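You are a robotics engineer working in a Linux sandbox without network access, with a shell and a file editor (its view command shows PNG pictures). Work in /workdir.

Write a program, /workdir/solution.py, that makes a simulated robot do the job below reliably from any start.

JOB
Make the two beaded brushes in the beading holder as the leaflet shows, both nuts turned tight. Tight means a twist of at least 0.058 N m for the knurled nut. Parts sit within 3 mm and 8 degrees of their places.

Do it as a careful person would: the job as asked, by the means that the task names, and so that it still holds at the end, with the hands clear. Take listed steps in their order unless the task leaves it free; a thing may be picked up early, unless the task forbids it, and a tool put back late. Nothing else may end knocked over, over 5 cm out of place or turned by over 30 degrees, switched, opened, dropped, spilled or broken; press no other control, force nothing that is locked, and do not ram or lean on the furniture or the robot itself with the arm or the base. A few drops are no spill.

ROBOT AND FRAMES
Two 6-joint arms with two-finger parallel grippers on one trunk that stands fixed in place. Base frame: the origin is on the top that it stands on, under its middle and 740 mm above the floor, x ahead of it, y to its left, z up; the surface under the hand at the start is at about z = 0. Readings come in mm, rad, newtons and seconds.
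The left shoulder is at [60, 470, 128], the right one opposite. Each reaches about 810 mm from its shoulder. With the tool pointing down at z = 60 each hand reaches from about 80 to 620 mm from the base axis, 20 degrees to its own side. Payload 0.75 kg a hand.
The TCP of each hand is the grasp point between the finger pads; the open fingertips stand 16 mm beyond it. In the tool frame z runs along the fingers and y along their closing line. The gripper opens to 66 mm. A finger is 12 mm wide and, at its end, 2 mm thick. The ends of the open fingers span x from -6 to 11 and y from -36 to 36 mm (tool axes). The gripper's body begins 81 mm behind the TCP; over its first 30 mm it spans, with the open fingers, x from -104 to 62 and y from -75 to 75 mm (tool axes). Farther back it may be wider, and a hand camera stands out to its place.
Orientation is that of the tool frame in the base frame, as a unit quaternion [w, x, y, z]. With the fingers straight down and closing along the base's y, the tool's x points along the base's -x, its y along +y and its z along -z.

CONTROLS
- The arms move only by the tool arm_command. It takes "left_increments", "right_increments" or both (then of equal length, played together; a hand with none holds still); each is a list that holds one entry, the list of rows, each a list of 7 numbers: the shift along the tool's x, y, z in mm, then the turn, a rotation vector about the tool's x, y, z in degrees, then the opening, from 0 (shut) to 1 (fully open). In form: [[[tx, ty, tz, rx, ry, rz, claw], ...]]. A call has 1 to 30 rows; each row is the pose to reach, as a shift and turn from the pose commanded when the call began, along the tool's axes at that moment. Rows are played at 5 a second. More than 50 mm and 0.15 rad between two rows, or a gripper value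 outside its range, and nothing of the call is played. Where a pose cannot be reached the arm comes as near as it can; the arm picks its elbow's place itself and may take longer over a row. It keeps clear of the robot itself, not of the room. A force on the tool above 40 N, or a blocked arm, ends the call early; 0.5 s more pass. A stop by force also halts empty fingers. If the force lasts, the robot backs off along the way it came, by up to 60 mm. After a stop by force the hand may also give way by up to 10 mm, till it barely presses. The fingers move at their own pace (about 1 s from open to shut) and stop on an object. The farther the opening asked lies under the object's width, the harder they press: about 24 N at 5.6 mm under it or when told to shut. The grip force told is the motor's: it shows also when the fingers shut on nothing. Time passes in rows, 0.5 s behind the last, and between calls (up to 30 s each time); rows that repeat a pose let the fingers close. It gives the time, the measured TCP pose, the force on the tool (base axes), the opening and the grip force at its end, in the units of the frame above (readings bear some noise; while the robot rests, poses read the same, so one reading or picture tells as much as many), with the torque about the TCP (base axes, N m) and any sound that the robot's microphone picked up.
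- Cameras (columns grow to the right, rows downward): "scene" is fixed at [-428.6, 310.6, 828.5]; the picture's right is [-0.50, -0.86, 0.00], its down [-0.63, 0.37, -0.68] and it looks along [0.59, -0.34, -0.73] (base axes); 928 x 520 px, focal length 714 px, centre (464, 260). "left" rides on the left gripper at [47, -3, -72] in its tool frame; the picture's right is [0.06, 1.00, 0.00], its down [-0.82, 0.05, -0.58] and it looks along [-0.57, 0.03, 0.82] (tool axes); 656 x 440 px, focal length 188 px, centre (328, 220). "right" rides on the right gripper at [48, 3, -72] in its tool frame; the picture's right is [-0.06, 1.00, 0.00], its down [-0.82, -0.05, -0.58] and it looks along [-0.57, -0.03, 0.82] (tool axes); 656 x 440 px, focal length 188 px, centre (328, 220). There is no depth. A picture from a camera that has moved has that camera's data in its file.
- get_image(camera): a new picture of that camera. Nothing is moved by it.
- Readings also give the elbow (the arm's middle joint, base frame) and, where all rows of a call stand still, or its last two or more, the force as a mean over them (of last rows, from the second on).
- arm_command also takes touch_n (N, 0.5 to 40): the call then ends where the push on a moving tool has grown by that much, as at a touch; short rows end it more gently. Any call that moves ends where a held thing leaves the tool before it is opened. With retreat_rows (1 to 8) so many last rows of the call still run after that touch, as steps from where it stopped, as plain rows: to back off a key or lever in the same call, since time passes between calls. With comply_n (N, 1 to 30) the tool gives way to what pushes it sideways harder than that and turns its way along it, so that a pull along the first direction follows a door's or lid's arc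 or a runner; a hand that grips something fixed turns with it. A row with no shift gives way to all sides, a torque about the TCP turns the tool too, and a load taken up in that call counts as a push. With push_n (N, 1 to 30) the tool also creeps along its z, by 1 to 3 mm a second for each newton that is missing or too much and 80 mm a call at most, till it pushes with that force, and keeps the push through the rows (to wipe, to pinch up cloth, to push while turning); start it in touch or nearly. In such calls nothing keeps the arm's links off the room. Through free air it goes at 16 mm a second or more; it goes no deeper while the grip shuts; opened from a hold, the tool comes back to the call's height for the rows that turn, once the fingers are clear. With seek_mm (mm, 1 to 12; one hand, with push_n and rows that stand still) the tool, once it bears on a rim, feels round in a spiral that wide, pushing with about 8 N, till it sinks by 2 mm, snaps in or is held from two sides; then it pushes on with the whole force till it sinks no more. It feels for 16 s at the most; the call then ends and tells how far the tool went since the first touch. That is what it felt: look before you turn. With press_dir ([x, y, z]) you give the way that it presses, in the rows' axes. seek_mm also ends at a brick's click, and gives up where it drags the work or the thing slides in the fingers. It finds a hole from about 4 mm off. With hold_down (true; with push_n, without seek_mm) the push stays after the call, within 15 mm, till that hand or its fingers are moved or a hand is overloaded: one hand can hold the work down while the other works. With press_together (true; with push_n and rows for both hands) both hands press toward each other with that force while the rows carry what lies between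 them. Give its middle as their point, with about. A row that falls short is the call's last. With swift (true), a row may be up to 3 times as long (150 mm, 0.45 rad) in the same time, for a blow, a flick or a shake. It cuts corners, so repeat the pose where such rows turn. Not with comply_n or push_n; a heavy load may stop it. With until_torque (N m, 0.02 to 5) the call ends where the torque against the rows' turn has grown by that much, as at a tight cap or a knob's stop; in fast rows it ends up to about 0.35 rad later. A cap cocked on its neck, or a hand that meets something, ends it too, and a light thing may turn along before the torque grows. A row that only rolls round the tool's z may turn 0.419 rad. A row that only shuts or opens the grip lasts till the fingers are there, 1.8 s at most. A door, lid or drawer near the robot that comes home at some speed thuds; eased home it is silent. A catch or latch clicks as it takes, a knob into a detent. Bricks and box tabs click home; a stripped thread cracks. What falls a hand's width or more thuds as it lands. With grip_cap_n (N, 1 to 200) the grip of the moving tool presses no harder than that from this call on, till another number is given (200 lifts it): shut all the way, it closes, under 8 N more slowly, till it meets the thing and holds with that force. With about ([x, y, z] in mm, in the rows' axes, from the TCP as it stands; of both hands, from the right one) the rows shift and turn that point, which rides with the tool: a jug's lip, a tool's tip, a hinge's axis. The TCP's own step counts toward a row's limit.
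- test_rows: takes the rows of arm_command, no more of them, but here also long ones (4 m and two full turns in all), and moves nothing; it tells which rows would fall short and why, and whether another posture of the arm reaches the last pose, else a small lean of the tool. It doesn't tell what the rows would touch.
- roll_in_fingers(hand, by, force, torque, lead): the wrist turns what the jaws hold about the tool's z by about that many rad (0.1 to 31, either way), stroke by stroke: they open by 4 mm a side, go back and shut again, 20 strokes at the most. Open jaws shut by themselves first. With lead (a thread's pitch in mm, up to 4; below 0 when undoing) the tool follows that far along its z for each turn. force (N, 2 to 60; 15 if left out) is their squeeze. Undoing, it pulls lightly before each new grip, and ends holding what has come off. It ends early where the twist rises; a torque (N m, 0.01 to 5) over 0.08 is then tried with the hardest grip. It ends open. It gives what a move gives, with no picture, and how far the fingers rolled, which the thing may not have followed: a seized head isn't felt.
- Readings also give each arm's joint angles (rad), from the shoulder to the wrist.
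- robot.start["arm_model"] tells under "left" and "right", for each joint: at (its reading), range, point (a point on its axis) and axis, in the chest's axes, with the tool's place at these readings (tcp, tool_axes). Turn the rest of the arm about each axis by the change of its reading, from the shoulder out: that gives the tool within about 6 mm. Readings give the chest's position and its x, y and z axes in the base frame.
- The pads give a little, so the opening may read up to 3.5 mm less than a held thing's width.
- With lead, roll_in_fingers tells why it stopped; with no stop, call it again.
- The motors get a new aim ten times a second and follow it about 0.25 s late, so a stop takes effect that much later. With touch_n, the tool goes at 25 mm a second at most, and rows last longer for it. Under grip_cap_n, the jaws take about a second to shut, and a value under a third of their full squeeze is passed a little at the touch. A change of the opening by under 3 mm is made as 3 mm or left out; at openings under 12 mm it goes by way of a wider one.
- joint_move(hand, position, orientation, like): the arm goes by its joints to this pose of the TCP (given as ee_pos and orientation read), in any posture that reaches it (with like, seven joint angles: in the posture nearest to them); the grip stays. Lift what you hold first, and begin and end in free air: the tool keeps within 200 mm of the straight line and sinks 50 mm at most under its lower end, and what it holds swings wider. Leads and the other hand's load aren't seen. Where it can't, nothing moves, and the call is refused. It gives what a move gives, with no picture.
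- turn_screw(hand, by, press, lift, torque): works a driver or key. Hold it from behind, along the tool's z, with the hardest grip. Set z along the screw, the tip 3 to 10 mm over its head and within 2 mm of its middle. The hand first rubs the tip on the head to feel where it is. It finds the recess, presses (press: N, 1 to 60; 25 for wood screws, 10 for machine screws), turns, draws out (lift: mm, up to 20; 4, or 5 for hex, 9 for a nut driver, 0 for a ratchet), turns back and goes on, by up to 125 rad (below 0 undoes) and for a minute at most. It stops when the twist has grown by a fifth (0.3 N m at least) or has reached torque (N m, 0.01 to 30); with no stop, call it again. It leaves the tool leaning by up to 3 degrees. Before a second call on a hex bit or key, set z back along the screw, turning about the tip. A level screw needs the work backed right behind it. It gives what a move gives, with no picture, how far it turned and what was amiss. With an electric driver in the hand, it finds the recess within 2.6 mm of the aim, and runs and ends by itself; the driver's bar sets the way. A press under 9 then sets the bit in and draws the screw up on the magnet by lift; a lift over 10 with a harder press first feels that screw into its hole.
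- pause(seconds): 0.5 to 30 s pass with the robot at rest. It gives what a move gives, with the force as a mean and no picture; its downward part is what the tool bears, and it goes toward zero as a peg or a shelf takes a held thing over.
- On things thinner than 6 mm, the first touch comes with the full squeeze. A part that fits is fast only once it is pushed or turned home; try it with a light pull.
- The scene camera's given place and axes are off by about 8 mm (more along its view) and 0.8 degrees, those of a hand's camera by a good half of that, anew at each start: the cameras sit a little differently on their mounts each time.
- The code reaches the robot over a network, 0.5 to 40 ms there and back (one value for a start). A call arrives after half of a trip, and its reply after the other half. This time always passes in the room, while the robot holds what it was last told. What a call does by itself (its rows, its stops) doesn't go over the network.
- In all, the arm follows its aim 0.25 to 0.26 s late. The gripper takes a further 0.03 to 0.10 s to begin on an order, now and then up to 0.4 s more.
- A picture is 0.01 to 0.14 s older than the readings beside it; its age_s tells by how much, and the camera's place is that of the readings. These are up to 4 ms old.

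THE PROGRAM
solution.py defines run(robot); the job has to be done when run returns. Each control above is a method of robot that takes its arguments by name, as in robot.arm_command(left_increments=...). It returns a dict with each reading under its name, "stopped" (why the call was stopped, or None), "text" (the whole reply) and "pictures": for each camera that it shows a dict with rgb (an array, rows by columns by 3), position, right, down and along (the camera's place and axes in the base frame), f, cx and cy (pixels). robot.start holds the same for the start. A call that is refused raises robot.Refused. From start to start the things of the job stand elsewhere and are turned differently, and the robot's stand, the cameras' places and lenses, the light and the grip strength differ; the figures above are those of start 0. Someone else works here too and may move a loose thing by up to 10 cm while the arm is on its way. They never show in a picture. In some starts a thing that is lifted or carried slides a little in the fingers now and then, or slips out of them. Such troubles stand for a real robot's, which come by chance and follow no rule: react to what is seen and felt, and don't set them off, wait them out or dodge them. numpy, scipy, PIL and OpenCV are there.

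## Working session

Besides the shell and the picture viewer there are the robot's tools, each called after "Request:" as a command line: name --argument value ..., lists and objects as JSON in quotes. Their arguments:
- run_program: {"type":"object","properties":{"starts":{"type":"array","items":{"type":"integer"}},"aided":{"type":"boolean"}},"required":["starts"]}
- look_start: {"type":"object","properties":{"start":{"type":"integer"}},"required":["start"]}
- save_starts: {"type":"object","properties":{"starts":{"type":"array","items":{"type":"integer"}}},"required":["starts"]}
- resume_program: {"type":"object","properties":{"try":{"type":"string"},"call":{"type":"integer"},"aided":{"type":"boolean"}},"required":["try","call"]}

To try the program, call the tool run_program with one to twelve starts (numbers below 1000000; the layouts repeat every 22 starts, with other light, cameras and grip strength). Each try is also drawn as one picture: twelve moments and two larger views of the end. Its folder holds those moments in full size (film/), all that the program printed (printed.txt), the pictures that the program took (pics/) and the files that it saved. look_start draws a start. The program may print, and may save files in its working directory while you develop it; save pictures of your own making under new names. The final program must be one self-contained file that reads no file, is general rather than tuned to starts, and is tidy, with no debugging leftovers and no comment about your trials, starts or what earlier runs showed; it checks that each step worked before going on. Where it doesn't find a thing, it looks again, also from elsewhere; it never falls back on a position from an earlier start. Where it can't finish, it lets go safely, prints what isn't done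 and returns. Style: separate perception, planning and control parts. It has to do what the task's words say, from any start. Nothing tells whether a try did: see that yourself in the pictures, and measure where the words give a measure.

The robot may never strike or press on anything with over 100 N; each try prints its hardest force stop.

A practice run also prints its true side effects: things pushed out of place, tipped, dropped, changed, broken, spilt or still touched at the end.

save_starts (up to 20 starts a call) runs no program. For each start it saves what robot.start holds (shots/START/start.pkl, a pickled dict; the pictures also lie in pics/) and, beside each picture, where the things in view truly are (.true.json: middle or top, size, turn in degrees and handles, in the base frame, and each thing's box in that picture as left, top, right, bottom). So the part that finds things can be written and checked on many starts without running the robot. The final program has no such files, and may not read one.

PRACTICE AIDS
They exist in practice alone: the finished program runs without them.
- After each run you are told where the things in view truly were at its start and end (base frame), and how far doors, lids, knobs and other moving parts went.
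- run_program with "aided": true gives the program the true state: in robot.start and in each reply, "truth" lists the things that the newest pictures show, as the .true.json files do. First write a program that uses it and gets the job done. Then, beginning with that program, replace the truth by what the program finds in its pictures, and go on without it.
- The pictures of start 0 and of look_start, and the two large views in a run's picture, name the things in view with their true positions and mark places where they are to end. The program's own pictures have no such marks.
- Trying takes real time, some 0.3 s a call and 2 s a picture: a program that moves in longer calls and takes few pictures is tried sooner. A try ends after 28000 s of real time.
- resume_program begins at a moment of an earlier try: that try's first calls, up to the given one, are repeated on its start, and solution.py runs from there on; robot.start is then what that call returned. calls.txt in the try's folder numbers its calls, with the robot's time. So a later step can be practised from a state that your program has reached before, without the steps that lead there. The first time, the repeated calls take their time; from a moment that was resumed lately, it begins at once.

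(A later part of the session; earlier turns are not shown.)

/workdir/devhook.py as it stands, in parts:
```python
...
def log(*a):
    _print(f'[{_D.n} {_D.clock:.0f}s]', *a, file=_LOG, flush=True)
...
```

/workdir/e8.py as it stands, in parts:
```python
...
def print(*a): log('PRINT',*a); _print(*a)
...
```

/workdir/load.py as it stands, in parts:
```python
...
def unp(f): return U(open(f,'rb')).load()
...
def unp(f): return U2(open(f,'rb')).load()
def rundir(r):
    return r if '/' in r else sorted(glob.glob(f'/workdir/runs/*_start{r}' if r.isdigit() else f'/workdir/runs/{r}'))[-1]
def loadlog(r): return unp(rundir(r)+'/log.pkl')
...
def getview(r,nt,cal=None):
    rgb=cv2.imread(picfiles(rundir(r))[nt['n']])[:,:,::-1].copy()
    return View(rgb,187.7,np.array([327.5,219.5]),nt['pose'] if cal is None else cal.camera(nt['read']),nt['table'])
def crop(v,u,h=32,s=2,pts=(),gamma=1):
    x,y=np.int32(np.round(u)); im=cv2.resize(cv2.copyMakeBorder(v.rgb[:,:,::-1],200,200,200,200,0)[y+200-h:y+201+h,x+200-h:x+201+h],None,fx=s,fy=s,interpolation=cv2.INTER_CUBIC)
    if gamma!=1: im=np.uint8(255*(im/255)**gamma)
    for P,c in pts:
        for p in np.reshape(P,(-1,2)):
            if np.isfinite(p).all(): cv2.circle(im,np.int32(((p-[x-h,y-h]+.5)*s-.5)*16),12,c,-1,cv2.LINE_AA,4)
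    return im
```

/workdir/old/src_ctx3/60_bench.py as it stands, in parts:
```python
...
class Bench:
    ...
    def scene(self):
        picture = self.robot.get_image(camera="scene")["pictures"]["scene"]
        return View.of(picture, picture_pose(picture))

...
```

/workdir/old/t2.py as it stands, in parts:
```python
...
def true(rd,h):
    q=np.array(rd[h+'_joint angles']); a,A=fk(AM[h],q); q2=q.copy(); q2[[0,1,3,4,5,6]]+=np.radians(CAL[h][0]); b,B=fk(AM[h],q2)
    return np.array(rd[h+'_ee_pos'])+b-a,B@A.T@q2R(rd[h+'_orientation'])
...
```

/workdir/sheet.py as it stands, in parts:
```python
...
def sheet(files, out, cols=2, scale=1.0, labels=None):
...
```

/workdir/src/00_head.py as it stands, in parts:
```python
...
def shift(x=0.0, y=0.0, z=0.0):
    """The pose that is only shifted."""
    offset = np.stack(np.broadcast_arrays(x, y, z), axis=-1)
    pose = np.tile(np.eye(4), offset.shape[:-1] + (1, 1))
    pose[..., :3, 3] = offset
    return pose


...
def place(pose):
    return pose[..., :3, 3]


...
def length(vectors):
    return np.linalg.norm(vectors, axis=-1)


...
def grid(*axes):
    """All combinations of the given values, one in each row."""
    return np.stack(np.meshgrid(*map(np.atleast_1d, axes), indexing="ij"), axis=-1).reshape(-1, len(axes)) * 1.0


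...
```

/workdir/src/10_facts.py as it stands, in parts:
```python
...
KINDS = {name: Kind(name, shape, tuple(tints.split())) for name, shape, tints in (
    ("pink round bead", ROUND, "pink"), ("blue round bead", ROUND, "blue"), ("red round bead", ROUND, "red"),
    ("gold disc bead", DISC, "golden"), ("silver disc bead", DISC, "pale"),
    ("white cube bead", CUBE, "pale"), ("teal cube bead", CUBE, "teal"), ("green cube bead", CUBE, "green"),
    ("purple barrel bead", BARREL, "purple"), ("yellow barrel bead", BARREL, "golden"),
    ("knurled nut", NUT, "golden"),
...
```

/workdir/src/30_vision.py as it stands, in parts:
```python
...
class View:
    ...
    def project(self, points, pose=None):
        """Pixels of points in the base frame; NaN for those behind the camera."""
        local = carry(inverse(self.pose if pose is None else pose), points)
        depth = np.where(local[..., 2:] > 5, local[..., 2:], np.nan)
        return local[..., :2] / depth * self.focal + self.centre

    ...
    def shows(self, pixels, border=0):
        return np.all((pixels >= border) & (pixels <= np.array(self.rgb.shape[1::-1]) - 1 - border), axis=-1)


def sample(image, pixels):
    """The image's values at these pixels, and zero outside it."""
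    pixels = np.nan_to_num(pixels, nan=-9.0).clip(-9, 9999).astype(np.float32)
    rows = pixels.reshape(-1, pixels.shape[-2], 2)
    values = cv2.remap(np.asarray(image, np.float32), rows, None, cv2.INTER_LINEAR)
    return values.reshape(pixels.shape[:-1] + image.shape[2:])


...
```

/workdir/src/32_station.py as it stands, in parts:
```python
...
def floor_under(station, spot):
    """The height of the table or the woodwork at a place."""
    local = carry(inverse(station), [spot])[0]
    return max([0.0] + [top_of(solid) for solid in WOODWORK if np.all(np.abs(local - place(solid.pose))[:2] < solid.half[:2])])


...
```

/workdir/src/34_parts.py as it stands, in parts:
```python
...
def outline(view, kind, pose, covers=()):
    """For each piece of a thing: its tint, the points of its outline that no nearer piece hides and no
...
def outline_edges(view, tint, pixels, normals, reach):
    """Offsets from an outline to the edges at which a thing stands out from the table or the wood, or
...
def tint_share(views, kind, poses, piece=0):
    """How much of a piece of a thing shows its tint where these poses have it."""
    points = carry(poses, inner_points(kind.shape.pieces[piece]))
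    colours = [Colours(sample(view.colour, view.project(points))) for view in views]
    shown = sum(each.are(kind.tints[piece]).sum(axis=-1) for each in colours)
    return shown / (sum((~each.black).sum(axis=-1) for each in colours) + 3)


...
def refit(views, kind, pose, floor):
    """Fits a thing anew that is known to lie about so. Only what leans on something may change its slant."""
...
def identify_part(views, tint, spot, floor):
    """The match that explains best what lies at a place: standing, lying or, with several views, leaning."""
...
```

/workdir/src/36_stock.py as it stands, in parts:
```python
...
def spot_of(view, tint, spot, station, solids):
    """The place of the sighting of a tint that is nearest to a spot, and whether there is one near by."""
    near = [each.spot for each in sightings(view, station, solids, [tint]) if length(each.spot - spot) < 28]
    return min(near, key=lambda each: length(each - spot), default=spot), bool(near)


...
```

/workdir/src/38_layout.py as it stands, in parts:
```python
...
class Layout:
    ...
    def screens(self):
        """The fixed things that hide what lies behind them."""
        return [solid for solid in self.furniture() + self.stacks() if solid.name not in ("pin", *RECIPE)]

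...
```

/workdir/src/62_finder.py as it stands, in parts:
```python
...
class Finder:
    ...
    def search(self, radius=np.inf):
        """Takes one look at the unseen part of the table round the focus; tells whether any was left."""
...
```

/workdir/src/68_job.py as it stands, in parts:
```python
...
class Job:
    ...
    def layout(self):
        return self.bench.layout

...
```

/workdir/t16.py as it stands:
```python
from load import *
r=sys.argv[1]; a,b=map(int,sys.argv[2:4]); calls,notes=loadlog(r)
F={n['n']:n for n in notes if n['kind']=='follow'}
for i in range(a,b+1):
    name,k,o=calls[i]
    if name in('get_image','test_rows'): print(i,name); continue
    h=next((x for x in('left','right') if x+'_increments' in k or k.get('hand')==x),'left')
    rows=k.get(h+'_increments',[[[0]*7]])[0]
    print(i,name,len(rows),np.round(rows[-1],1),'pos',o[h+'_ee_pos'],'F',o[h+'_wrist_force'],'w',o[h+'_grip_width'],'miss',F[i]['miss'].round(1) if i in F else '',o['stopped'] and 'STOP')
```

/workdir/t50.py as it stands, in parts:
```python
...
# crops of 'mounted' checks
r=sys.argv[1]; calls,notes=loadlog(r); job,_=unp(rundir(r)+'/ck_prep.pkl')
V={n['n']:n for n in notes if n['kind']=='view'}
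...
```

View /workdir/v/a.png

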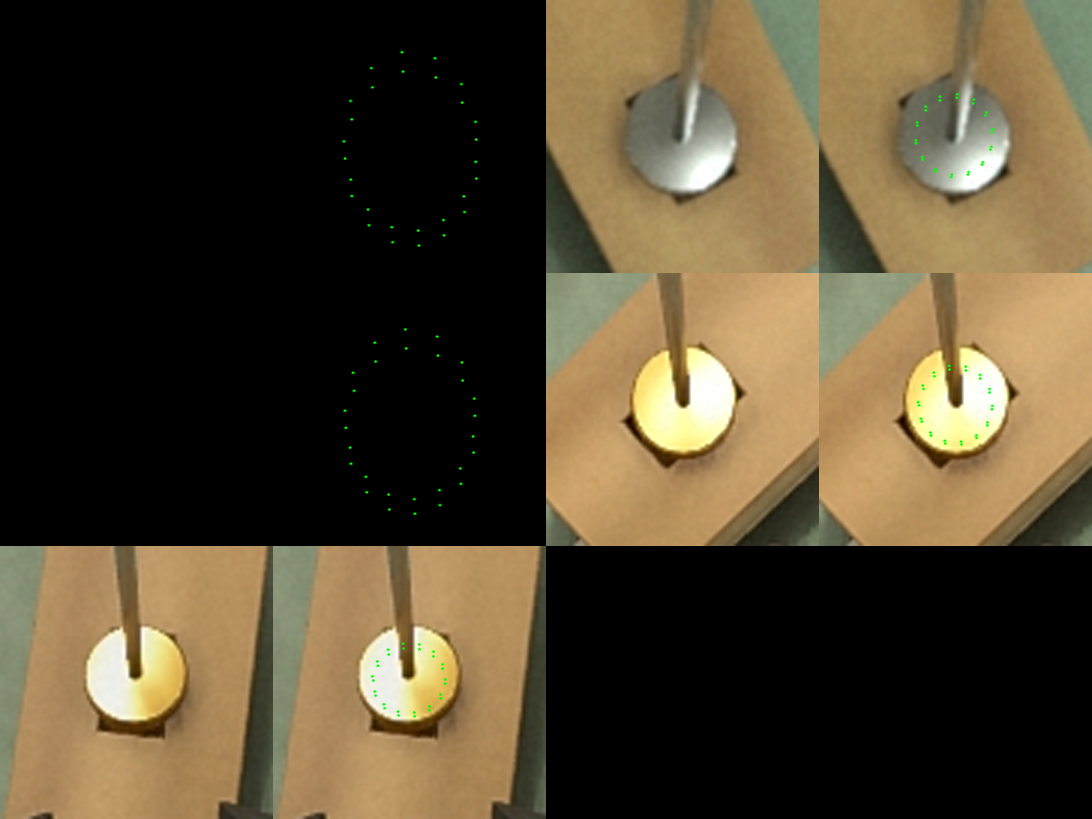

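```bash
cd /workdir && cat src/34_parts.py && cat > t51.py <<'E'
from load import *
# crops round a spot for views in a call range:  RUN a b x y z
r=sys.argv[1]; a,b=map(int,sys.argv[2:4]); spot=np.array(list(map(float,sys.argv[4:7]))); calls,notes=loadlog(r); job,_=unp(rundir(r)+'/ck_prep.pkl')
tint=sys.argv[7]; ims=[]
for n in notes:
    if n['kind']=='view' and a<=n['n']<=b:
        v=getview(r,n); u=v.project([spot])[0]
        if not v.shows(u) or length(v.eye-spot)>330: continue
        s,ok=spot_of(v,tint,spot,job.layout.station,job.layout.screens())
        mt=identify_part([v],tint,s,floor_under(job.layout.station,s))
        print(n['n'],round(length(v.eye-spot)),ok,s.round(),mt.kind.name,place(mt.pose).round(),round(mt.outline,2),round(mt.score,2),round(tint_share([v],mt.kind,mt.pose),2),np.median(sample(v.colour,u+grid(range(-5,6),range(-5,6))),0))
        im=crop(v,u,45,3); cv2.putText(im,str(n['n']),(5,20),0,.6,(255,255,255),1); ims.append(im)
sheet(ims[:12],'v/a.png',4)
E
python t51.py 027_start113 0 400 38 331 5 pale; grep -n "TINTS" -A14 src/10_facts.py | head -40
```

```text
# ======================================================================================================
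# PERCEPTION: fitting shapes to pictures
# ======================================================================================================

class Silhouette:
    """The convex outline of one piece of a shape in a picture."""

    def __init__(self, corners, pixels, tint, depth):
        hull = cv2.convexHull(pixels.astype(np.float32), returnPoints=False)[:, 0]
        loop = np.r_[hull, hull[0]]
        sides = np.diff(pixels[loop], axis=0)
        self.loop, self.tint, self.depth = corners[loop], tint, depth
        self.normals = unit(sides)[:, ::-1] * (1, -1)
        self.limits = np.sum(self.normals * pixels[hull], axis=1)
        self.run = np.r_[0, np.cumsum(length(sides))]

    def marks(self):
        """Points spread evenly along it, in the shape's frame, with the outward normals in the picture."""
        count = int(np.clip(self.run[-1] / 2, 24, 70))
        along = (np.arange(count) + 0.5) / count * self.run[-1]
        points = np.stack([np.interp(along, self.run, column) for column in self.loop.T], axis=-1)
        return points, self.normals[np.searchsorted(self.run, along) - 1]

    def covers(self, pixels):
        return (pixels @ self.normals.T - self.limits).max(axis=1) < 1


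def outline(view, kind, pose, covers=()):
    """For each piece of a thing: its tint, the points of its outline that no nearer piece hides and no
    like piece surrounds, their pixels, and their normals. Covers are the corners of pieces in front of it."""
    eye, silhouettes = place(inverse(pose) @ view.pose), []
    in_front = [Silhouette(corners, view.project(corners), None, -np.inf) for corners in covers]
    for corners, tint in zip(kind.shape.pieces, kind.tints):
        pixels = view.project(carry(pose, corners))
        if not np.isnan(pixels).any():
            depth = np.abs(corners[:, Z].mean() - eye[Z]) - np.ptp(corners[:, Z]) / 2
            silhouettes.append(Silhouette(corners, pixels, tint, depth))
    for own in silhouettes:
        points, normals = own.marks()
        pixels = view.project(carry(pose, points))
        free = view.shows(pixels, 3)
        for other in silhouettes + in_front:
            if other is not own and (other.depth < own.depth or other.tint == own.tint):
                free &= ~other.covers(pixels + normals)
        if free.any():
            yield own.tint, points[free], pixels[free], normals[free]


def contrast(first, second):
    """How much two colours differ; tint counts more than shade."""
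    change = first - second
    along = np.sum(change * unit(first + second), axis=-1)
    return np.sqrt((0.3 * along) ** 2 + np.maximum(np.sum(change ** 2, axis=-1) - along ** 2, 0))


def outline_edges(view, tint, pixels, normals, reach):
    """Offsets from an outline to the edges at which a thing stands out from the table or the wood, or
    else at which its tint ends; and which of the outline's points are not lost to the black robot."""
    offsets, (inner, before, after, outer) = profiles(view, pixels, normals, reach)
    inner, outer, strength = Colours(inner), Colours(outer), contrast(before, after)
    stands_out = (length(inner.tint - outer.tint) > 0.07) | (inner.light > 1.25 * outer.light)
    on_backdrop = best_edges(offsets, strength, stands_out & outer.backdrop & (inner.light > 20), 2.0)
    on_clutter = best_edges(offsets, strength, inner.are(tint) & ~outer.are(tint) & ~outer.black, 3.0)
    open_to_view = ~outer.black[:, len(offsets) // 2]
    return np.where(open_to_view, np.where(np.isnan(on_backdrop), on_clutter, on_backdrop), np.nan), open_to_view


def find_bore(view, pixel, radius, reach):
    """The darkest spot of a bore's size near a pixel, and how dark it is against its surround (0 to 1)."""
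    steps = np.arange(-np.ceil(reach + 2.5 * radius), np.ceil(reach + 2.5 * radius) + 0.1, 0.5)
    offsets = grid(steps, steps).reshape(len(steps), len(steps), 2)
    light = sample(view.colour, pixel + offsets).max(axis=-1)
    size = 2 * int(2.4 * radius) + 1
    closed = cv2.morphologyEx(light, cv2.MORPH_CLOSE, cv2.getStructuringElement(cv2.MORPH_ELLIPSE, (size + 6, size + 6)))
    depth = 1 - (light + 5) / (closed + 5)
    smooth = cv2.GaussianBlur(depth, (0, 0), radius) * (length(offsets) <= reach)
    peak = np.unravel_index(np.argmax(smooth), smooth.shape)
    middle = offsets[peak]
    for _ in range(3):
        weights = np.clip(depth / (smooth[peak] + 1e-6) - 0.35, 0, 0.4) * (length(offsets - middle) < 1.5 * radius) + 1e-9
        middle = np.tensordot(weights, offsets, 2) / weights.sum()
    return pixel + middle, float(smooth[peak])


@dataclass
class End:
    """The end of a part that faces a camera, and the darkest spot that the picture shows near it."""
    view: View
    point: np.ndarray
    has_bore: bool
    pixel: np.ndarray
    darkness: float

    @classmethod
    def seen(cls, view, shape, pose, reach):
        facing = axis_of(pose, Z) @ unit(view.eye - place(pose))
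        point = np.sign(facing) * (shape.height / 2 - BORE_MOUTH_DEPTH) * UP
        pixel = view.project(carry(pose, [point]))[0]
        if shape is BRUSH or abs(facing) < 0.45 or not view.shows(pixel):
            return None
        radius = BORE_RADIUS * view.focal / length(place(pose) - view.eye)
        return cls(view, point, np.sign(facing) in shape.mouths, *find_bore(view, pixel, radius, reach))

    def miss(self, pose):
        return self.view.project(carry(pose, [self.point]))[..., 0, :] - self.pixel

    def support(self, pose):
        dark = np.clip((self.darkness - 0.25) / 0.2, -1, 1)
        return (dark if length(self.miss(pose)) < 2 else -1.0) if self.has_bore else -dark


def displaced(pose, steps):
    """A pose shifted, and turned about its own middle, along the axes of the frame it is given in."""
    return shift(*place(pose)) @ nudge(steps) @ shift(*-place(pose)) @ pose


@dataclass
class Match:
    """How a kind of thing fits the pictures: its pose, the share of its outline that lies on edges, and
    the support for its bore being where the pose has it, from -1 to 1."""
    kind: Kind
    pose: np.ndarray
    outline: float = 0.0
    bore: float = 0.0

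    @property
    def score(self):
        return self.outline + 0.3 * self.bore


def fit_shape(views, kind, pose, spread, floor=None, reaches=(6, 3, 2), covers=()):
    """Moves a thing until it fits the pictures. Spread tells how far the pose may be off; a thing that
    rests on a floor keeps in touch with that height."""
    values, prior, shape = np.zeros(6), np.diag(np.array(spread, float) ** -2), kind.shape
    for reach in reaches:
        current, edges, open_count = displaced(pose, values), [], 0
        for view in views:
            for tint, points, pixels, normals in outline(view, kind, current, covers):
                found, open_to_view = outline_edges(view, tint, pixels, normals, reach)
                good, open_count = np.isfinite(found), open_count + open_to_view.sum()
                edges.append((view, points[good], (pixels + found[:, None] * normals)[good], normals[good]))
        edge_count = sum(len(edge[1]) for edge in edges)
        if edge_count < 4:
            return Match(kind, pose)
        ends = [end for end in (End.seen(view, shape, current, reach + 1) for view in views) if end]

        def residuals(steps):
            poses = displaced(pose, steps)
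            rows = [np.sum((view.project(carry(poses, points)) - pixels) * normals, axis=-1)
                    for view, points, pixels, normals in edges]
            rows += [np.tile(end.miss(poses), 5) for end in ends if end.has_bore and end.darkness > 0.3]
            if floor is not None:
                rows.append(np.tile((place(poses)[:, Z] - shape.reach_down(poses) - floor)[:, None], 30))
            return np.concatenate(rows, axis=-1)

        values, errors, _ = robust_fit(residuals, values, prior, 0.3 * reach, rounds=3)
    pose = displaced(pose, values)
    on_edges = np.exp(-0.5 * (errors[:edge_count] / 0.7) ** 2).sum()
    return Match(kind, pose, on_edges / (open_count + 4), sum(end.support(pose) for end in ends) / max(len(ends), 1))


def inner_points(corners):
    """Points well inside a piece."""
    middle = corners.mean(axis=0)
    return middle + (corners[::max(len(corners) // 24, 1)] - middle) * 0.7


def tint_share(views, kind, poses, piece=0):
    """How much of a piece of a thing shows its tint where these poses have it."""
    points = carry(poses, inner_points(kind.shape.pieces[piece]))
    colours = [Colours(sample(view.colour, view.project(points))) for view in views]
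    shown = sum(each.are(kind.tints[piece]).sum(axis=-1) for each in colours)
    return shown / (sum((~each.black).sum(axis=-1) for each in colours) + 3)


# ======================================================================================================
# PERCEPTION: telling loose things apart
# ======================================================================================================

def is_upright(kind, pose):
    """Whether a part stands ready to go onto a rod."""
    return max(-mouth * pose[Z, Z] for mouth in kind.shape.mouths or (0,)) > np.cos(6 * DEG)


def standing_turns(shape):
    if shape is NUT:
        return turn(Y, np.array([0, np.pi]))
    return turn(Z, np.arange(0, 90, 22.5) * DEG if shape is CUBE else np.zeros(1))


def lying_turns(shape):
    return turn(Z, np.arange(0, 360 if shape is NUT else 180, 22.5) * DEG) @ turn(Y, np.pi / 2)


def leaning_turns(shape):
    return turn(Z, np.arange(0, 360, 45) * DEG) @ turn(Y, 30 * DEG)


def refit(views, kind, pose, floor):
    """Fits a thing anew that is known to lie about so. Only what leans on something may change its slant."""
    shape, slanting = kind.shape, 3 * DEG < np.arcsin(min(abs(pose[Z, Z]), 1)) < 87 * DEG
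    if shape is BRUSH:
        return fit_shape(views, kind, pose, (5, 5, 0.3, 0.004, 0.004, 0.1), None, (8, 5, 3, 2))
    spin = 0.3 if shape is CUBE or abs(pose[Z, Z]) < 0.99 else 0.001
    if slanting:
        return fit_shape(views, kind, pose, (5, 5, 3, 0.3, 0.3, spin))
    return fit_shape(views, kind, pose, (5, 5, 1, 0.003, 0.003, spin), floor)


def golden_support(views, match):
    """How far the colour inside a golden part speaks for its kind: the yellow bead is plain and vivid."""
    if match.kind.tint != "golden":
        return 0.0
    inside = carry(match.pose, inner_points(match.kind.shape.corners))
    tints = chroma(np.vstack([sample(view.colour, view.project(inside)) for view in views]))
    yellowness = (-np.median(tints.sum(axis=1)) - 0.45) / 0.1
    return 0.1 * np.clip(yellowness, -1, 1) * (1 if match.kind.shape is BARREL else -1)


def identify_part(views, tint, spot, floor):
    """The match that explains best what lies at a place: standing, lying or, with several views, leaning."""
    kinds = [kind for kind in KINDS.values() if kind.tint == tint and kind.shape is not BRUSH]
    stances = [(standing_turns, 0, 0.06), (lying_turns, 0, 0.0)] + [(leaning_turns, 2, -0.12)] * (len(views) > 1)
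    ranked = []
    for turns_of, raised, favour in stances:
        for kind in kinds:
            for pose in kind.shape.resting(turns_of(kind.shape), spot[X], spot[Y], floor + raised):
                match = refit(views, kind, pose, floor)
                upside_down = match.pose[Z, Z] < -0.9
                ranked.append((match.score + golden_support(views, match) + favour - 0.2 * upside_down, match))
        best = max(ranked, key=lambda entry: entry[0])[1]
        if best.outline > 0.5 and best.bore > 0.5 and (best.kind.shape is not NUT or turns_of is lying_turns):
            break
    return best


def identify_brush(views, kind, spot, floor, cradles):
    """The best match of a brush whose bristles are at a place, in a cradle or lying on the floor."""
    turns = turn(Z, np.arange(0, 360, 8) * DEG) @ BRUSH_LYING
    ferrules = spot - BRISTLES_MIDDLE * axis_of(turns, Z)
    poses = np.concatenate([cradles, BRUSH.resting(turns, ferrules[:, X], ferrules[:, Y], floor)])
    shares = np.minimum(tint_share(views, kind, poses, 0), 1.5 * tint_share(views, kind, poses, 1))
    shares[:len(cradles)] *= 1.3 * (length(carry(cradles, [BRISTLES_MIDDLE * UP])[:, 0] - spot) < 45)
    notches = carry(cradles, [55 * UP])[:, 0]
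    shares[len(cradles):] *= length((carry(poses[len(cradles):], [55 * UP]) - notches)[..., :2]).min(axis=1) > 16
    matches = {i: refit(views, kind, poses[i], floor) for i in np.argsort(-shares)[:3] if shares[i] > 0.3}
    best = max(matches, key=lambda i: matches[i].outline + 0.15 * (i < len(cradles)), default=None)
    return matches.get(best, Match(kind, poses[0]))


def is_certain(match, view_count):
    """Whether a match needs no further view: standing beads show at once, all else takes more."""
    if match is None or match.outline < 0.45:
        return False
    if match.kind.shape is BRUSH:
        return True
    return is_upright(match.kind, match.pose) and match.bore > 0.3 and view_count > (match.kind.shape is NUT)


def find_again(view, kind, pose, floor):
    """The match of a thing that should lie as it did; None if it doesn't."""
    match = refit([view], kind, pose, floor)
    return match if match.outline > (0.3 if tint_share([view], kind, match.pose) > 0.15 else 0.5) else None


def find_held(view, kind, guess):
    """The pose of a thing that may slide and pivot between the fingers, in the tool frame as the view is;
    None if it can't be made out."""
    spread = (3, 1, 3, 0.02, 0.1, 0.02) if kind.shape is BRUSH else (3, 0.4, 3, 0.01, 0.1, 0.01)
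    match = fit_shape([view], kind, guess, spread, None, (8, 5, 3, 2))
    return match.pose if match.outline > 0.4 else None


def has_slid(view, shape, before, now):
    """Whether two poses of a held thing differ by more than fits do. Depth is too vague to count."""
    first, second = carry(np.array([before, now]), [BRISTLES_MIDDLE / 2 * UP * (shape is BRUSH)])[:, 0]
    across = length(np.cross(unit(first - view.eye), second - first))
    return across > (2.5 if shape is BRUSH else 1.7) or (shape is NUT and length(gap(before, now)[3:]) > 8 * DEG)
8 294 True [ 25. 319.   9.] silver disc bead [ 25. 320.   5.] 0.36 0.66 0.84 [ 98.73  98.   101.93]
196 142 True [ 38. 331.   9.] silver disc bead [ 38. 331.   5.] 0.43 0.73 0.9 [133.82 114.   127.36]
199 124 True [ 38. 331.   9.] silver disc bead [ 38. 330.   5.] 0.5 0.8 0.9 [47.05 42.51 46.79]
204 86 True [ 39. 331.   9.] silver disc bead [ 38. 330.   5.] 0.53 0.83 0.9 [47.21 44.01 47.22]
206 128 True [ 39. 331.   9.] silver disc bead [ 38. 330.   5.] 0.49 0.79 0.9 [45.45 42.29 44.63]
218 137 True [ 38. 330.   9.] silver disc bead [ 38. 330.   5.] 0.38 0.68 0.9 [115.97 100.68 111.43]
220 139 True [ 37. 330.   9.] silver disc bead [ 39. 331.   5.] 0.39 0.65 0.71 [120.92 102.74 107.9 ]
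223 140 True [ 38. 331.   9.] silver disc bead [ 37. 331.   5.] 0.35 0.65 0.71 [165.9  141.75 158.14]
254 204 True [ 36. 329.   9.] white cube bead [ 37. 331.   8.] 0.48 0.62 0.79 [89.67 77.49 80.22]
276 320 True [ 38. 331.   9.] silver disc bead [ 38. 333.  12.] 0.4 0.7 0.58 [138.87 122.01 135.12]
278 143 True [ 39. 330.   9.] silver disc bead [ 39. 330.   5.] 0.36 0.66 0.9 [117.27 101.53 111.97]
280 140 True [ 37. 330.   9.] silver disc bead [ 39. 331.   5.] 0.44 0.7 0.71 [121.68 102.52 107.76]
283 141 True [ 38. 330.   9.] silver disc bead [ 37. 331.   5.] 0.37 0.67 0.77 [165.17 140.09 156.16]
290 309 False [ 38. 331.   5.] silver disc bead [ 38. 331.   5.] 0.0 0.0 0.0 [25.35 22.87 25.16]
310 270 True [ 38. 330.   9.] silver disc bead [ 38. 331.   5.] 0.36 0.53 0.71 [94.6  84.38 93.48]
320 206 True [ 37. 328.   9.] silver disc bead [ 38. 331.   5.] 0.45 0.75 0.83 [88.99 76.19 79.69]
340 318 False [ 38. 331.   5.] silver disc bead [ 39. 331.   5.] 0.43 0.73 0.71 [85.76 72.19 74.34]
102:TINTS = {
103-    "wood": ((-47, -19), (0.24, 0.57)), "pale": ((-8, 75), (0.09, 0.3)), "golden": ((-88, -49), (0.33, 2)),
104-    "pink": ((11, 34), (0.33, 0.9)), "purple": ((45, 75), (0.38, 2)), "blue": ((95, 130), (0.35, 2)),
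105-    "teal": ((155, 195), (0.3, 2)), "green": ((-145, -110), (0.3, 2)), "red": ((-12, 9), (0.7, 2)),
106-    "brown": ((-19, 2), (0.27, 0.5)),
107-}
108-
109-
110-@dataclass(frozen=True, eq=False)
111-class Kind:
112-    """A sort of loose thing, with a tint for each piece of its shape."""
113-    name: str
114-    shape: Shape
115-    tints: tuple
116-
```

View /workdir/v/a.png

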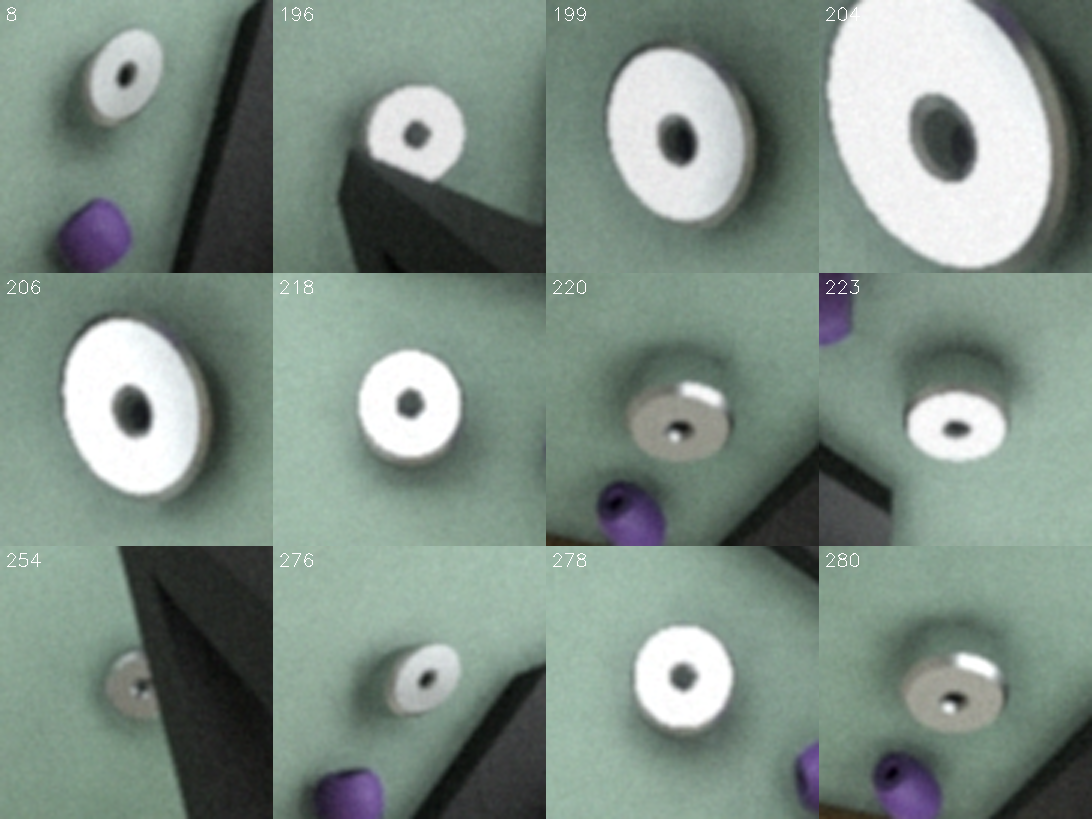

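```bash
cd /workdir && sed -n 1,101p src/10_facts.py && cat > t52.py <<'E'
from load import *
r=sys.argv[1]; spot=np.array(list(map(float,sys.argv[2:5]))); k=KINDS[sys.argv[5]]; calls,notes=loadlog(r); ims=[]; vs=[]
for n in notes:
    if n['kind']=='view' and n['n'] in map(int,sys.argv[6:]):
        v=getview(r,n); vs.append(v); mt=refit([v],k,shift(*spot),0); u=v.project([spot])[0]
        for t,p,px,nr in outline(v,k,mt.pose):
            f,o=outline_edges(v,t,px,nr,2); f6,_=outline_edges(v,t,px,nr,6)
            print(n['n'],place(mt.pose),mt.outline,'\n',f.round(1),'\n',f6.round(1))
            ims.append(crop(v,u,26,8,[(px,(0,255,0)),(px+f6[:,None]*nr,(0,0,255))]))
mt=refit(vs,k,shift(*spot),0); print(place(mt.pose),mt.outline,mt.bore)
sheet(ims,'v/a.png',3)
E
python t52.py 027_start113 38 331 5 "silver disc bead" 218 220 223; grep -h "silver" shots/3/pics/*.true.json | head -3 | cut -c1-100; python - <<'E'
import json,glob
for s in (0,3,5,25):
    for f in glob.glob(f'/workdir/shots/{s}/pics/*scene.true.json'):
        print([ (t['name'],t['size']) for t in json.load(open(f))['things'] if 'disc' in t['name']])
E
```

```text
# ======================================================================================================
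# FACTS
# ======================================================================================================

# The station: the holder, the pin board and the brush rest. Its frame lies on the table under the
# holder's middle; seen from the holder's label, x points away and y to the left.
HOLDER_TOP = 67.6
HOLDER = block("holder", 0, 0, (59.8, 169.7, HOLDER_TOP))
BOARD = block("board", 0, 275, (109.6, 269.2, 8))
REST = block("rest", 12.3, -235, (144.8, 149.7, 5.2))
WOODWORK = (HOLDER, BOARD, REST)
SOCKET_SIZE = (16.8, 27.8)
SOCKET_Y = {"left": 42.0, "right": -42.0}
FITTINGS = (
    [block("bracket", 0, y, (22, 20, 6)) for y in (-95, 95)]
    + [cylinder("pin", (x, 275 + y, 8), (x, 275 + y, 17), 1.5) for x, y in grid((-29, 29), np.arange(-108, 109, 54))]
    + [block("notch", 53, y, (10, 18, 28)) for y in (-197, -273)]
)

# Round the station: the part of the table that the parts lie on, and a fence that keeps the arms off the room.
WORK_X, WORK_Y = (-300, 340), (-560, 640)
FENCE = [block("fence", 0, y, (2000, 60, 1200)) for y in (-830, 830)] + [block("fence", 600, 0, (60, 2000, 1200))]

# The leaflet stands like an easel. Its frame lies under its middle, and its face looks toward -x.
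LEAFLET_WIDTH, LEAFLET_DEPTH, LEAFLET_HEIGHT, LEAFLET_LEAN = 420.0, 193.0, 265.0, 26 * DEG
LEAFLET_SLOPE = LEAFLET_HEIGHT / np.cos(LEAFLET_LEAN)
LEAFLET_FOOT = shift(-LEAFLET_DEPTH / 2) @ turn(Y, LEAFLET_LEAN)
LEAFLET = (
    Solid("leaflet", LEAFLET_FOOT @ shift(10, 0, LEAFLET_SLOPE / 2), (10, LEAFLET_WIDTH / 2, LEAFLET_SLOPE / 2)),
    block("leaflet", 62, 0, (70, LEAFLET_WIDTH, LEAFLET_HEIGHT)),
    block("leaflet", 20, 0, (130, LEAFLET_WIDTH, 100)),
)

# The robot's own post, in the base frame, and the foot of an arm, about its shoulder.
POST = (
    cylinder("post", (0, 0, 0), (0, 0, 36), 51),
    cylinder("post", (3, 0, 0), (3, 0, 100), 38),
    cylinder("post", (10, 0, 90), (-160, 0, 570), 21),
)
ARM_FOOT = (
    cylinder("foot", (0, 0, 0), (0, 0, 25), 110),
    cylinder("foot", (0, 0, 0), (0, 0, 85), 98),
    cylinder("foot", (0, 0, 0), (0, 0, 155), 62),
    block("foot", -130, 0, (130, 96, 55)),
)

FULL_OPENING = 66.0
FINGERTIP = np.array([4.0, 0.0, 16.0])


def rings(*profile, squash=1.0):
    """Corners of a turned body about z, from pairs of radius and z; squash narrows it along x."""
    angles = np.linspace(0, 2 * np.pi, 28, endpoint=False)
    return np.vstack([np.c_[r * squash * np.cos(angles), r * np.sin(angles), np.full(len(angles), z)] for r, z in profile])


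@dataclass(frozen=True, eq=False)
class Shape:
    """A thing made of convex pieces, with its bore or rod along z. Width is what the fingers span;
    mouths are the ends of z at which a bore opens."""
    width: float
    height: float
    pieces: tuple
    mouths: tuple = (-1, 1)

    @cached_property
    def corners(self):
        return np.vstack(self.pieces)

    def reach_down(self, pose):
        """How far it reaches below its frame's origin."""
        return -(pose[..., 2, :3] @ self.corners.T).min(axis=-1)

    def resting(self, turns, x, y, floor):
        """Poses, turned like these, in which it touches a level floor."""
        return shift(x, y, floor + self.reach_down(turns)) @ turns


ROUND = Shape(21, 18, (rings(*[(np.sqrt(10.4 ** 2 - z ** 2), z) for z in np.linspace(-9, 9, 11)]),))
DISC = Shape(24, 10, (rings((10.6, -5), (11.8, -3.4), (11.8, 3.4), (10.6, 5)),))
BARREL = Shape(17, 20, (rings(*[(8.5 - 0.022 * z ** 2, z) for z in np.linspace(-10, 10, 7)]),))
CUBE = Shape(16, 16, (np.vstack([grid(*[(-h, h) for h in half]) for half in np.eye(3) + 6.9]),))
NUT = Shape(17, 17, (rings((8.2, -8.5), (8.5, -7.5), (8.5, 3), (6.5, 6.8), (1.5, 8.5)),), mouths=(-1,))
BORE_RADIUS, BORE_MOUTH_DEPTH = 2.7, 1.0

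# A brush's frame has the rod along z and the head wide along y; in a socket it is level with the holder's top.
COLLAR_TOP, ROD_TIP, HEAD_LENGTH = 4.4, 76.0, 59.0
BRISTLES = rings((12.8, -26.5), (13.3, -42), (11.5, -52), (7.5, -57), (3, -HEAD_LENGTH), squash=0.58)
FERRULE = rings((13.2, -26.5), (13.2, 1.4), squash=0.6)
COLLAR = rings((13.5, 1.4), (13.5, COLLAR_TOP))
ROD = rings((2, COLLAR_TOP), (2, ROD_TIP))
BRUSH = Shape(4, ROD_TIP + HEAD_LENGTH, (BRISTLES, FERRULE, COLLAR, ROD), mouths=())
BRISTLES_MIDDLE = -41.0
BRUSH_LYING = turn(Y, 83 * DEG)
CRADLES = shift(-1.5, np.array([-197, -273]), 26) @ turn(Y, np.pi / 2) @ turn(Z, 2 * DEG)
SOCKET_PLAY = 11 * DEG

TIGHT_TWIST = 0.058
WRIST_STIFFNESS = 1.45

# Tints as ranges of hue (degrees) and of strength, measured from the table's colour; see chroma().
218 [ 38.14 330.2    4.98] 0.37622408726940376 
 [-1.4 -1.4 -1.2 -1.5  1.3  nan  nan  nan  nan  nan  nan  nan  nan  nan  nan  nan  nan  nan  nan  nan  nan  nan  nan  nan  nan  nan  nan  0.6  1.  -1.3 -1.4 -1.4 -1.1 -0.9 -0.9 -0.6 -0.4
 -0.5  0.  -0.2 -0.3 -0.2  0.   0.3  0.3  0.1  0.4 -0.3  0.1 -0.  -0.  -0.  -0.2 -0.6 -0.8 -0.8 -0.6 -1.  -1.3 -1.4] 
 [-1.4 -1.4 -1.2 -1.5  1.3  nan  nan  nan  nan  nan  nan  nan  nan  nan  nan  nan  nan  nan  nan  nan  nan  nan  nan  nan -3.3 -3.1 -2.4 -2.2 -1.9 -1.3 -1.4 -1.4 -1.1 -0.9 -0.9 -0.6 -0.4
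 -0.5  0.  -0.2 -0.3 -0.2  0.   0.3  0.3  0.1  0.4 -0.3  0.1 -0.  -0.  -0.  -0.2 -0.6 -0.8 -0.8 -0.6 -1.  -1.3 -1.4]
220 [ 38.95 331.29   5.  ] 0.4066390433204465 
 [ 0.3 -1.6 -1.4 -0.9 -0.5 -0.4 -0.1 -0.1 -0.1 -0.4 -0.1 -0.1  0.1  0.3  0.   0.3  0.3  0.4  0.5  0.4  0.  -0.5 -0.3 -0.6 -0.6  0.5  0.4 -0.9  nan  nan  nan  nan  nan  nan  nan  nan  nan
  nan  nan  nan  nan  nan  nan  nan  nan  nan  nan  nan  nan  nan  nan  nan  nan  nan  0.1  0.1  0.1] 
 [-2.1 -1.6 -1.4 -0.9 -0.5 -0.4 -0.1 -0.1 -0.1 -0.4 -0.1 -0.1  0.1  0.3  0.   0.3  0.3  0.4  0.5  0.4  0.  -0.5 -0.3 -0.6 -0.6  0.5  0.4 -0.9 -3.8 -4.  -4.2 -5.3  nan  nan  nan  nan  nan
  nan  nan  nan  nan  nan  nan  nan  nan  nan -3.5  nan  nan  nan -5.2 -4.7 -4.1 -3.9 -3.1 -3.  -2.2]
223 [ 37.1  331.45   4.99] 0.3473856881647437 
 [ nan  nan  nan  0.6 -1.7 -1.5 -1.  -0.5 -0.1  0.1 -0.   0.  -0.1 -0.1 -0.3 -0.4  0.2 -0.1 -0.4  0.  -0.   0.3 -0.2 -0.   0.  -0.3 -0.6 -1.4 -1.6 -1.6  0.6  nan  nan  nan  nan  nan  nan
  nan  nan  nan  nan  nan  nan  nan  nan  nan  nan  nan  nan  nan  nan  nan  nan  nan  nan  nan] 
 [-3.5  nan -3.6 -2.6 -1.7 -1.5 -1.  -0.5 -0.1  0.1 -0.   0.  -0.1 -0.1 -0.3 -0.4  0.2 -0.1 -0.4  0.  -0.   0.3 -0.2 -0.   0.  -0.3 -0.6 -1.4 -1.6 -1.6 -2.5  nan  nan -4.2 -4.6 -5.2  nan
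  nan  nan  nan  nan  nan  nan  nan  nan  nan  nan  nan  nan  nan  nan  nan  nan  nan -5.5 -4.4]
[ 38.19 330.68   5.35] 0.2920497841291051 0.9584883749485016
{"time_s": 0.0, "things": [{"name": "pink blush brush", "centre": [172.0, -247.0, 26.0], "size": [27
{"time_s": 0.0, "things": [{"name": "pink blush brush", "centre": [172.0, -247.0, 26.0], "size": [27
{"time_s": 0.0, "things": [{"name": "pink blush brush", "centre": [172.0, -247.0, 26.0], "size": [27
[('gold disc bead', [24.0, 24.0, 10.0]), ('silver disc bead', [24.0, 24.0, 10.0])]
[('gold disc bead', [24.0, 24.0, 10.0]), ('silver disc bead', [24.0, 24.0, 10.0])]
[('gold disc bead', [24.0, 24.0, 10.0]), ('silver disc bead', [24.0, 24.0, 10.0])]
[('gold disc bead', [24.0, 24.0, 10.0]), ('silver disc bead', [24.0, 24.0, 10.0])]
```

View /workdir/v/a.png

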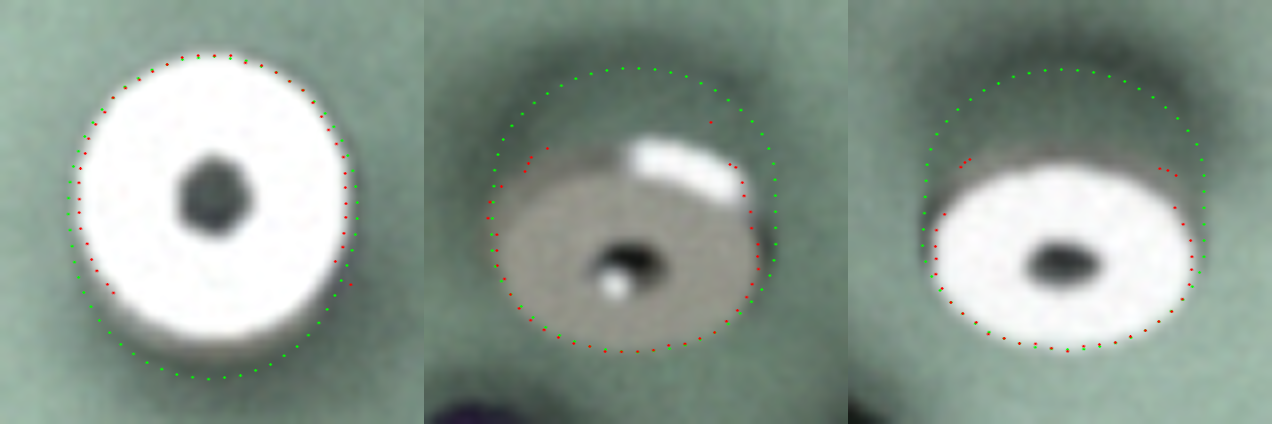

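```bash
cd /workdir && python - <<'E'
import glob,re,collections,numpy as np
A=collections.defaultdict(list);I=collections.defaultdict(list);H=collections.defaultdict(list)
for f in sorted(glob.glob('runs/02[2-7]_*/log.txt')):
    cur=None
    for l in open(f):
        m=re.search(r'\] again (\w+ \w+).* o ([\d.]+) b ([-\d.]+)',l)
        if m: A[m[1]].append((float(m[2]),float(m[3])))
        m=re.search(r'\] inspect .*-> (\w+ \w+).* q ([\d.]+)',l)
        if m: I[m[1]].append(float(m[2]))
        m=re.search(r'\] == (\w+ \w+)',l)
        if m: cur=m[1]
        if '] held' in l: H[cur].append('held None' in l)
for k in A: print(k,len(A[k]),'again',sorted(A[k])[:4],'inspect',sorted(I[k])[:4],'held None',np.mean(H[k]).round(2))
E
sed -n 110,150p src/10_facts.py; python t16.py 027_start117 52 60; cat src/38_layout.py
```

```text
pink blush 22 again [(0.55, 0.0), (0.55, 0.0), (0.57, 0.0), (0.57, 0.0)] inspect [0.58, 0.58, 0.61, 0.62] held None 0.21
brown contour 23 again [(0.48, 0.0), (0.56, 0.0), (0.59, 0.0), (0.59, 0.0)] inspect [0.51, 0.59, 0.6, 0.6] held None 0.08
pink round 22 again [(0.69, 1.0), (0.74, 1.0), (0.77, 1.0), (0.78, 1.0)] inspect [1.04, 1.07, 1.1, 1.1] held None 0.02
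teal cube 28 again [(0.6, 0.0), (0.6, 1.0), (0.62, 0.0), (0.62, 1.0)] inspect [0.66, 0.69, 0.82, 0.87] held None 0.06
gold disc 21 again [(0.69, 0.96), (0.73, 0.68), (0.74, 0.93), (0.75, 0.95)] inspect [0.92, 0.96, 1.0, 1.03] held None 0.0
yellow barrel 21 again [(0.35, 1.0), (0.36, 1.0), (0.49, 1.0), (0.55, 1.0)] inspect [0.76, 0.76, 0.77, 0.82] held None 0.04
white cube 27 again [(0.5, 1.0), (0.59, 1.0), (0.59, 1.0), (0.6, 0.0)] inspect [0.81, 0.82, 0.83, 0.88] held None 0.01
silver disc 22 again [(0.34, 1.0), (0.34, 1.0), (0.36, 1.0), (0.4, 1.0)] inspect [0.4, 0.67, 0.67, 0.71] held None 0.03
purple barrel 20 again [(0.63, 1.0), (0.7, 1.0), (0.72, 1.0), (0.73, 1.0)] inspect [0.98, 1.0, 1.0, 1.01] held None 0.0
blue round 20 again [(0.61, 1.0), (0.69, 1.0), (0.72, 1.0), (0.73, 1.0)] inspect [1.03, 1.04, 1.04, 1.05] held None 0.0
knurled nut 67 again [(0.69, 0.66), (0.7, 1.0), (0.71, 0.99), (0.71, 1.0)] inspect [0.75, 0.76, 0.76, 0.78] held None 0.0
@dataclass(frozen=True, eq=False)
class Kind:
    """A sort of loose thing, with a tint for each piece of its shape."""
    name: str
    shape: Shape
    tints: tuple

    @property
    def tint(self):
        return self.tints[0]


KINDS = {name: Kind(name, shape, tuple(tints.split())) for name, shape, tints in (
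    ("pink round bead", ROUND, "pink"), ("blue round bead", ROUND, "blue"), ("red round bead", ROUND, "red"),
    ("gold disc bead", DISC, "golden"), ("silver disc bead", DISC, "pale"),
    ("white cube bead", CUBE, "pale"), ("teal cube bead", CUBE, "teal"), ("green cube bead", CUBE, "green"),
    ("purple barrel bead", BARREL, "purple"), ("yellow barrel bead", BARREL, "golden"),
    ("knurled nut", NUT, "golden"),
    ("pink blush brush", BRUSH, "pink pale pale pale"), ("brown contour brush", BRUSH, "brown golden golden pale"))}

# The leaflet's steps: what goes into or onto each socket, from the bottom up. Cubes end square with the holder.
RECIPE = {side: [KINDS[name] for name in names] for side, names in {
    "left": ("pink blush brush", "pink round bead", "gold disc bead", "white cube bead", "purple barrel bead", "knurled nut"),
    "right": ("brown contour brush", "teal cube bead", "yellow barrel bead", "silver disc bead", "blue round bead", "knurled nut"),
}.items()}
NUT_LEVEL = 5
STEPS = [(side, level) for level in range(NUT_LEVEL + 1) for side in RECIPE]
CUBE_LEVELS = {side: [kind.shape for kind in kinds].index(CUBE) for side, kinds in RECIPE.items()}


def stack_height(side, level):
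    """How high the parts below a level reach over the holder's top."""
    return COLLAR_TOP + sum(kind.shape.height for kind in RECIPE[side][1:level])


def seat(side, level):
    """Where a part belongs, in the station's frame."""
    height = stack_height(side, level) + RECIPE[side][level].shape.height / 2 if level else 0.0
    return shift(0, SOCKET_Y[side], HOLDER_TOP + height)
52 get_image
53 arm_command 20 [ 73.7  25.6  10.1   7.7 -54.3  86.1   1. ] pos [268.5, 37.3, 75.9] F [0.5, 4.0, 1.1] w 66.0 miss [ 1.2  2.5 -0.8] None
54 get_image
55 arm_command 15 [ -92.8  413.9 -133.2   -3.9   39.    -1.1    1. ] pos [285.7, 451.4, 226.0] F [5.8, -1.0, 2.5] w 66.0 miss [-2.8 -0.3  1.8] None
56 arm_command 12 [-190.8  220.9  168.   -14.4   28.    57.2    1. ] pos [441.3, -303.7, 104.7] F [4.9, 2.3, -1.4] w 66.0 miss  STOP
57 joint_move 1 [0 0 0 0 0 0 0] pos [441.2, -304.2, 104.7] F [-1.2, 0.2, -1.4] w 66.0 miss  None
58 arm_command 18 [  52.  -223.5 -122.1   14.9  -20.1  -42.7    1. ] pos [275.0, -457.9, 228.3] F [5.9, 2.0, 1.8] w 66.0 miss [0.1 2.1 1.5] None
59 arm_command 15 [-113.8  103.6   85.6   22.7   -5.6  -91.7    1. ] pos [388.6, -368.3, 141.6] F [0.6, -0.5, 2.4] w 66.0 miss  None
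60 arm_command 14 [-173.9   13.    44.3   20.2    0.9  -84.7    1. ] pos [397.2, -211.1, 55.9] F [-0.7, -1.4, 7.3] w 65.7 miss [-1.2  1.4 -1. ] None
# ======================================================================================================
# PERCEPTION: all that is known of the table
# ======================================================================================================

@dataclass
class Layout:
    """The station's pose, the leaflet's pose in the station's frame, the arms' shoulders, the loose things,
    and how many parts each socket has got."""
    station: np.ndarray
    leaflet: np.ndarray
    shoulders: list
    stock: Stock = field(default_factory=Stock)
    levels: dict = field(default_factory=lambda: dict.fromkeys(RECIPE, 0))

    def seat(self, side, level):
        return self.station @ seat(side, level)

    def stack(self, side):
        return Stack(self.station, side)

    def floor(self, spot):
        return floor_under(self.station, spot)

    def furniture(self):
        feet = [solid.moved(shift(*shoulder[:2])) for shoulder in self.shoulders for solid in ARM_FOOT]
        station = [*WOODWORK, *FITTINGS, *FENCE, *(solid.moved(self.leaflet) for solid in LEAFLET)]
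        return [solid.moved(self.station) for solid in station] + list(POST) + feet

    def stacks(self):
        """What stands in the sockets; a rod is named after its side."""
        solids = []
        for side, level in self.levels.items():
            if level:
                solids += [cylinder("stack", (0, SOCKET_Y[side], HOLDER_TOP), (0, SOCKET_Y[side], HOLDER_TOP + height), radius)
                           for height, radius in ((COLLAR_TOP, 13.5), (stack_height(side, level), 11))]
                solids.append(cylinder(side, (0, SOCKET_Y[side], HOLDER_TOP), (0, SOCKET_Y[side], HOLDER_TOP + ROD_TIP), 2))
        return [solid.moved(self.station) for solid in solids]

    def screens(self):
        """The fixed things that hide what lies behind them."""
        return [solid for solid in self.furniture() + self.stacks() if solid.name not in ("pin", *RECIPE)]

    def solids(self, *but):
        """All obstacles, but for some loose things or the rods of some sides."""
        loose = [solid for thing in self.stock.things if thing not in but for solid in thing.solids]
        return self.furniture() + [solid for solid in self.stacks() if solid.name not in but] + loose


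class Coverage:
    """Which places on the table the hands' cameras have shown from near by."""
    RANGE = 300.0

    def __init__(self, layout):
        cells = carry(layout.station, grid(np.arange(*WORK_X, 20), np.arange(*WORK_Y, 20), 9))
        cells[:, Z] += [layout.floor(cell) for cell in cells]
        self.cells = cells[distances(layout.screens(), cells).min(axis=1) > 7]
        self.seen, self.ever_seen = np.zeros((2, len(self.cells)), bool)

    def add(self, view, screens):
        pixels = view.project(self.cells)
        shown = view.shows(pixels, 12) & (length(self.cells - view.eye) < self.RANGE) & (view.rays(pixels)[:, Z] < -0.5)
        shown &= sample(view.colours.black, pixels) < 0.5
        shown[shown] = in_sight(view.eye, self.cells[shown], screens, 4.0)
        self.seen |= shown
        self.ever_seen |= shown

    @property
    def shown(self):
        return self.cells[self.ever_seen]

    def mark(self, spot, radius, seen):
        self.seen[length((self.cells - spot)[:, :2]) <= radius] = seen

    def next_spot(self, around, radius):
        """The unseen place near a spot that has most unseen ones round it; None if there is none."""
        apart = length((self.cells - around)[:, :2])
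        wanted = ~self.seen & (apart < radius)
        if not wanted.any():
            return None
        cells, weights = self.cells[wanted], np.exp(-apart[wanted] / 110)
        return cells[np.argmax(np.exp(-0.5 * (length(cells[:, None] - cells) / 60) ** 2) @ weights)]
```

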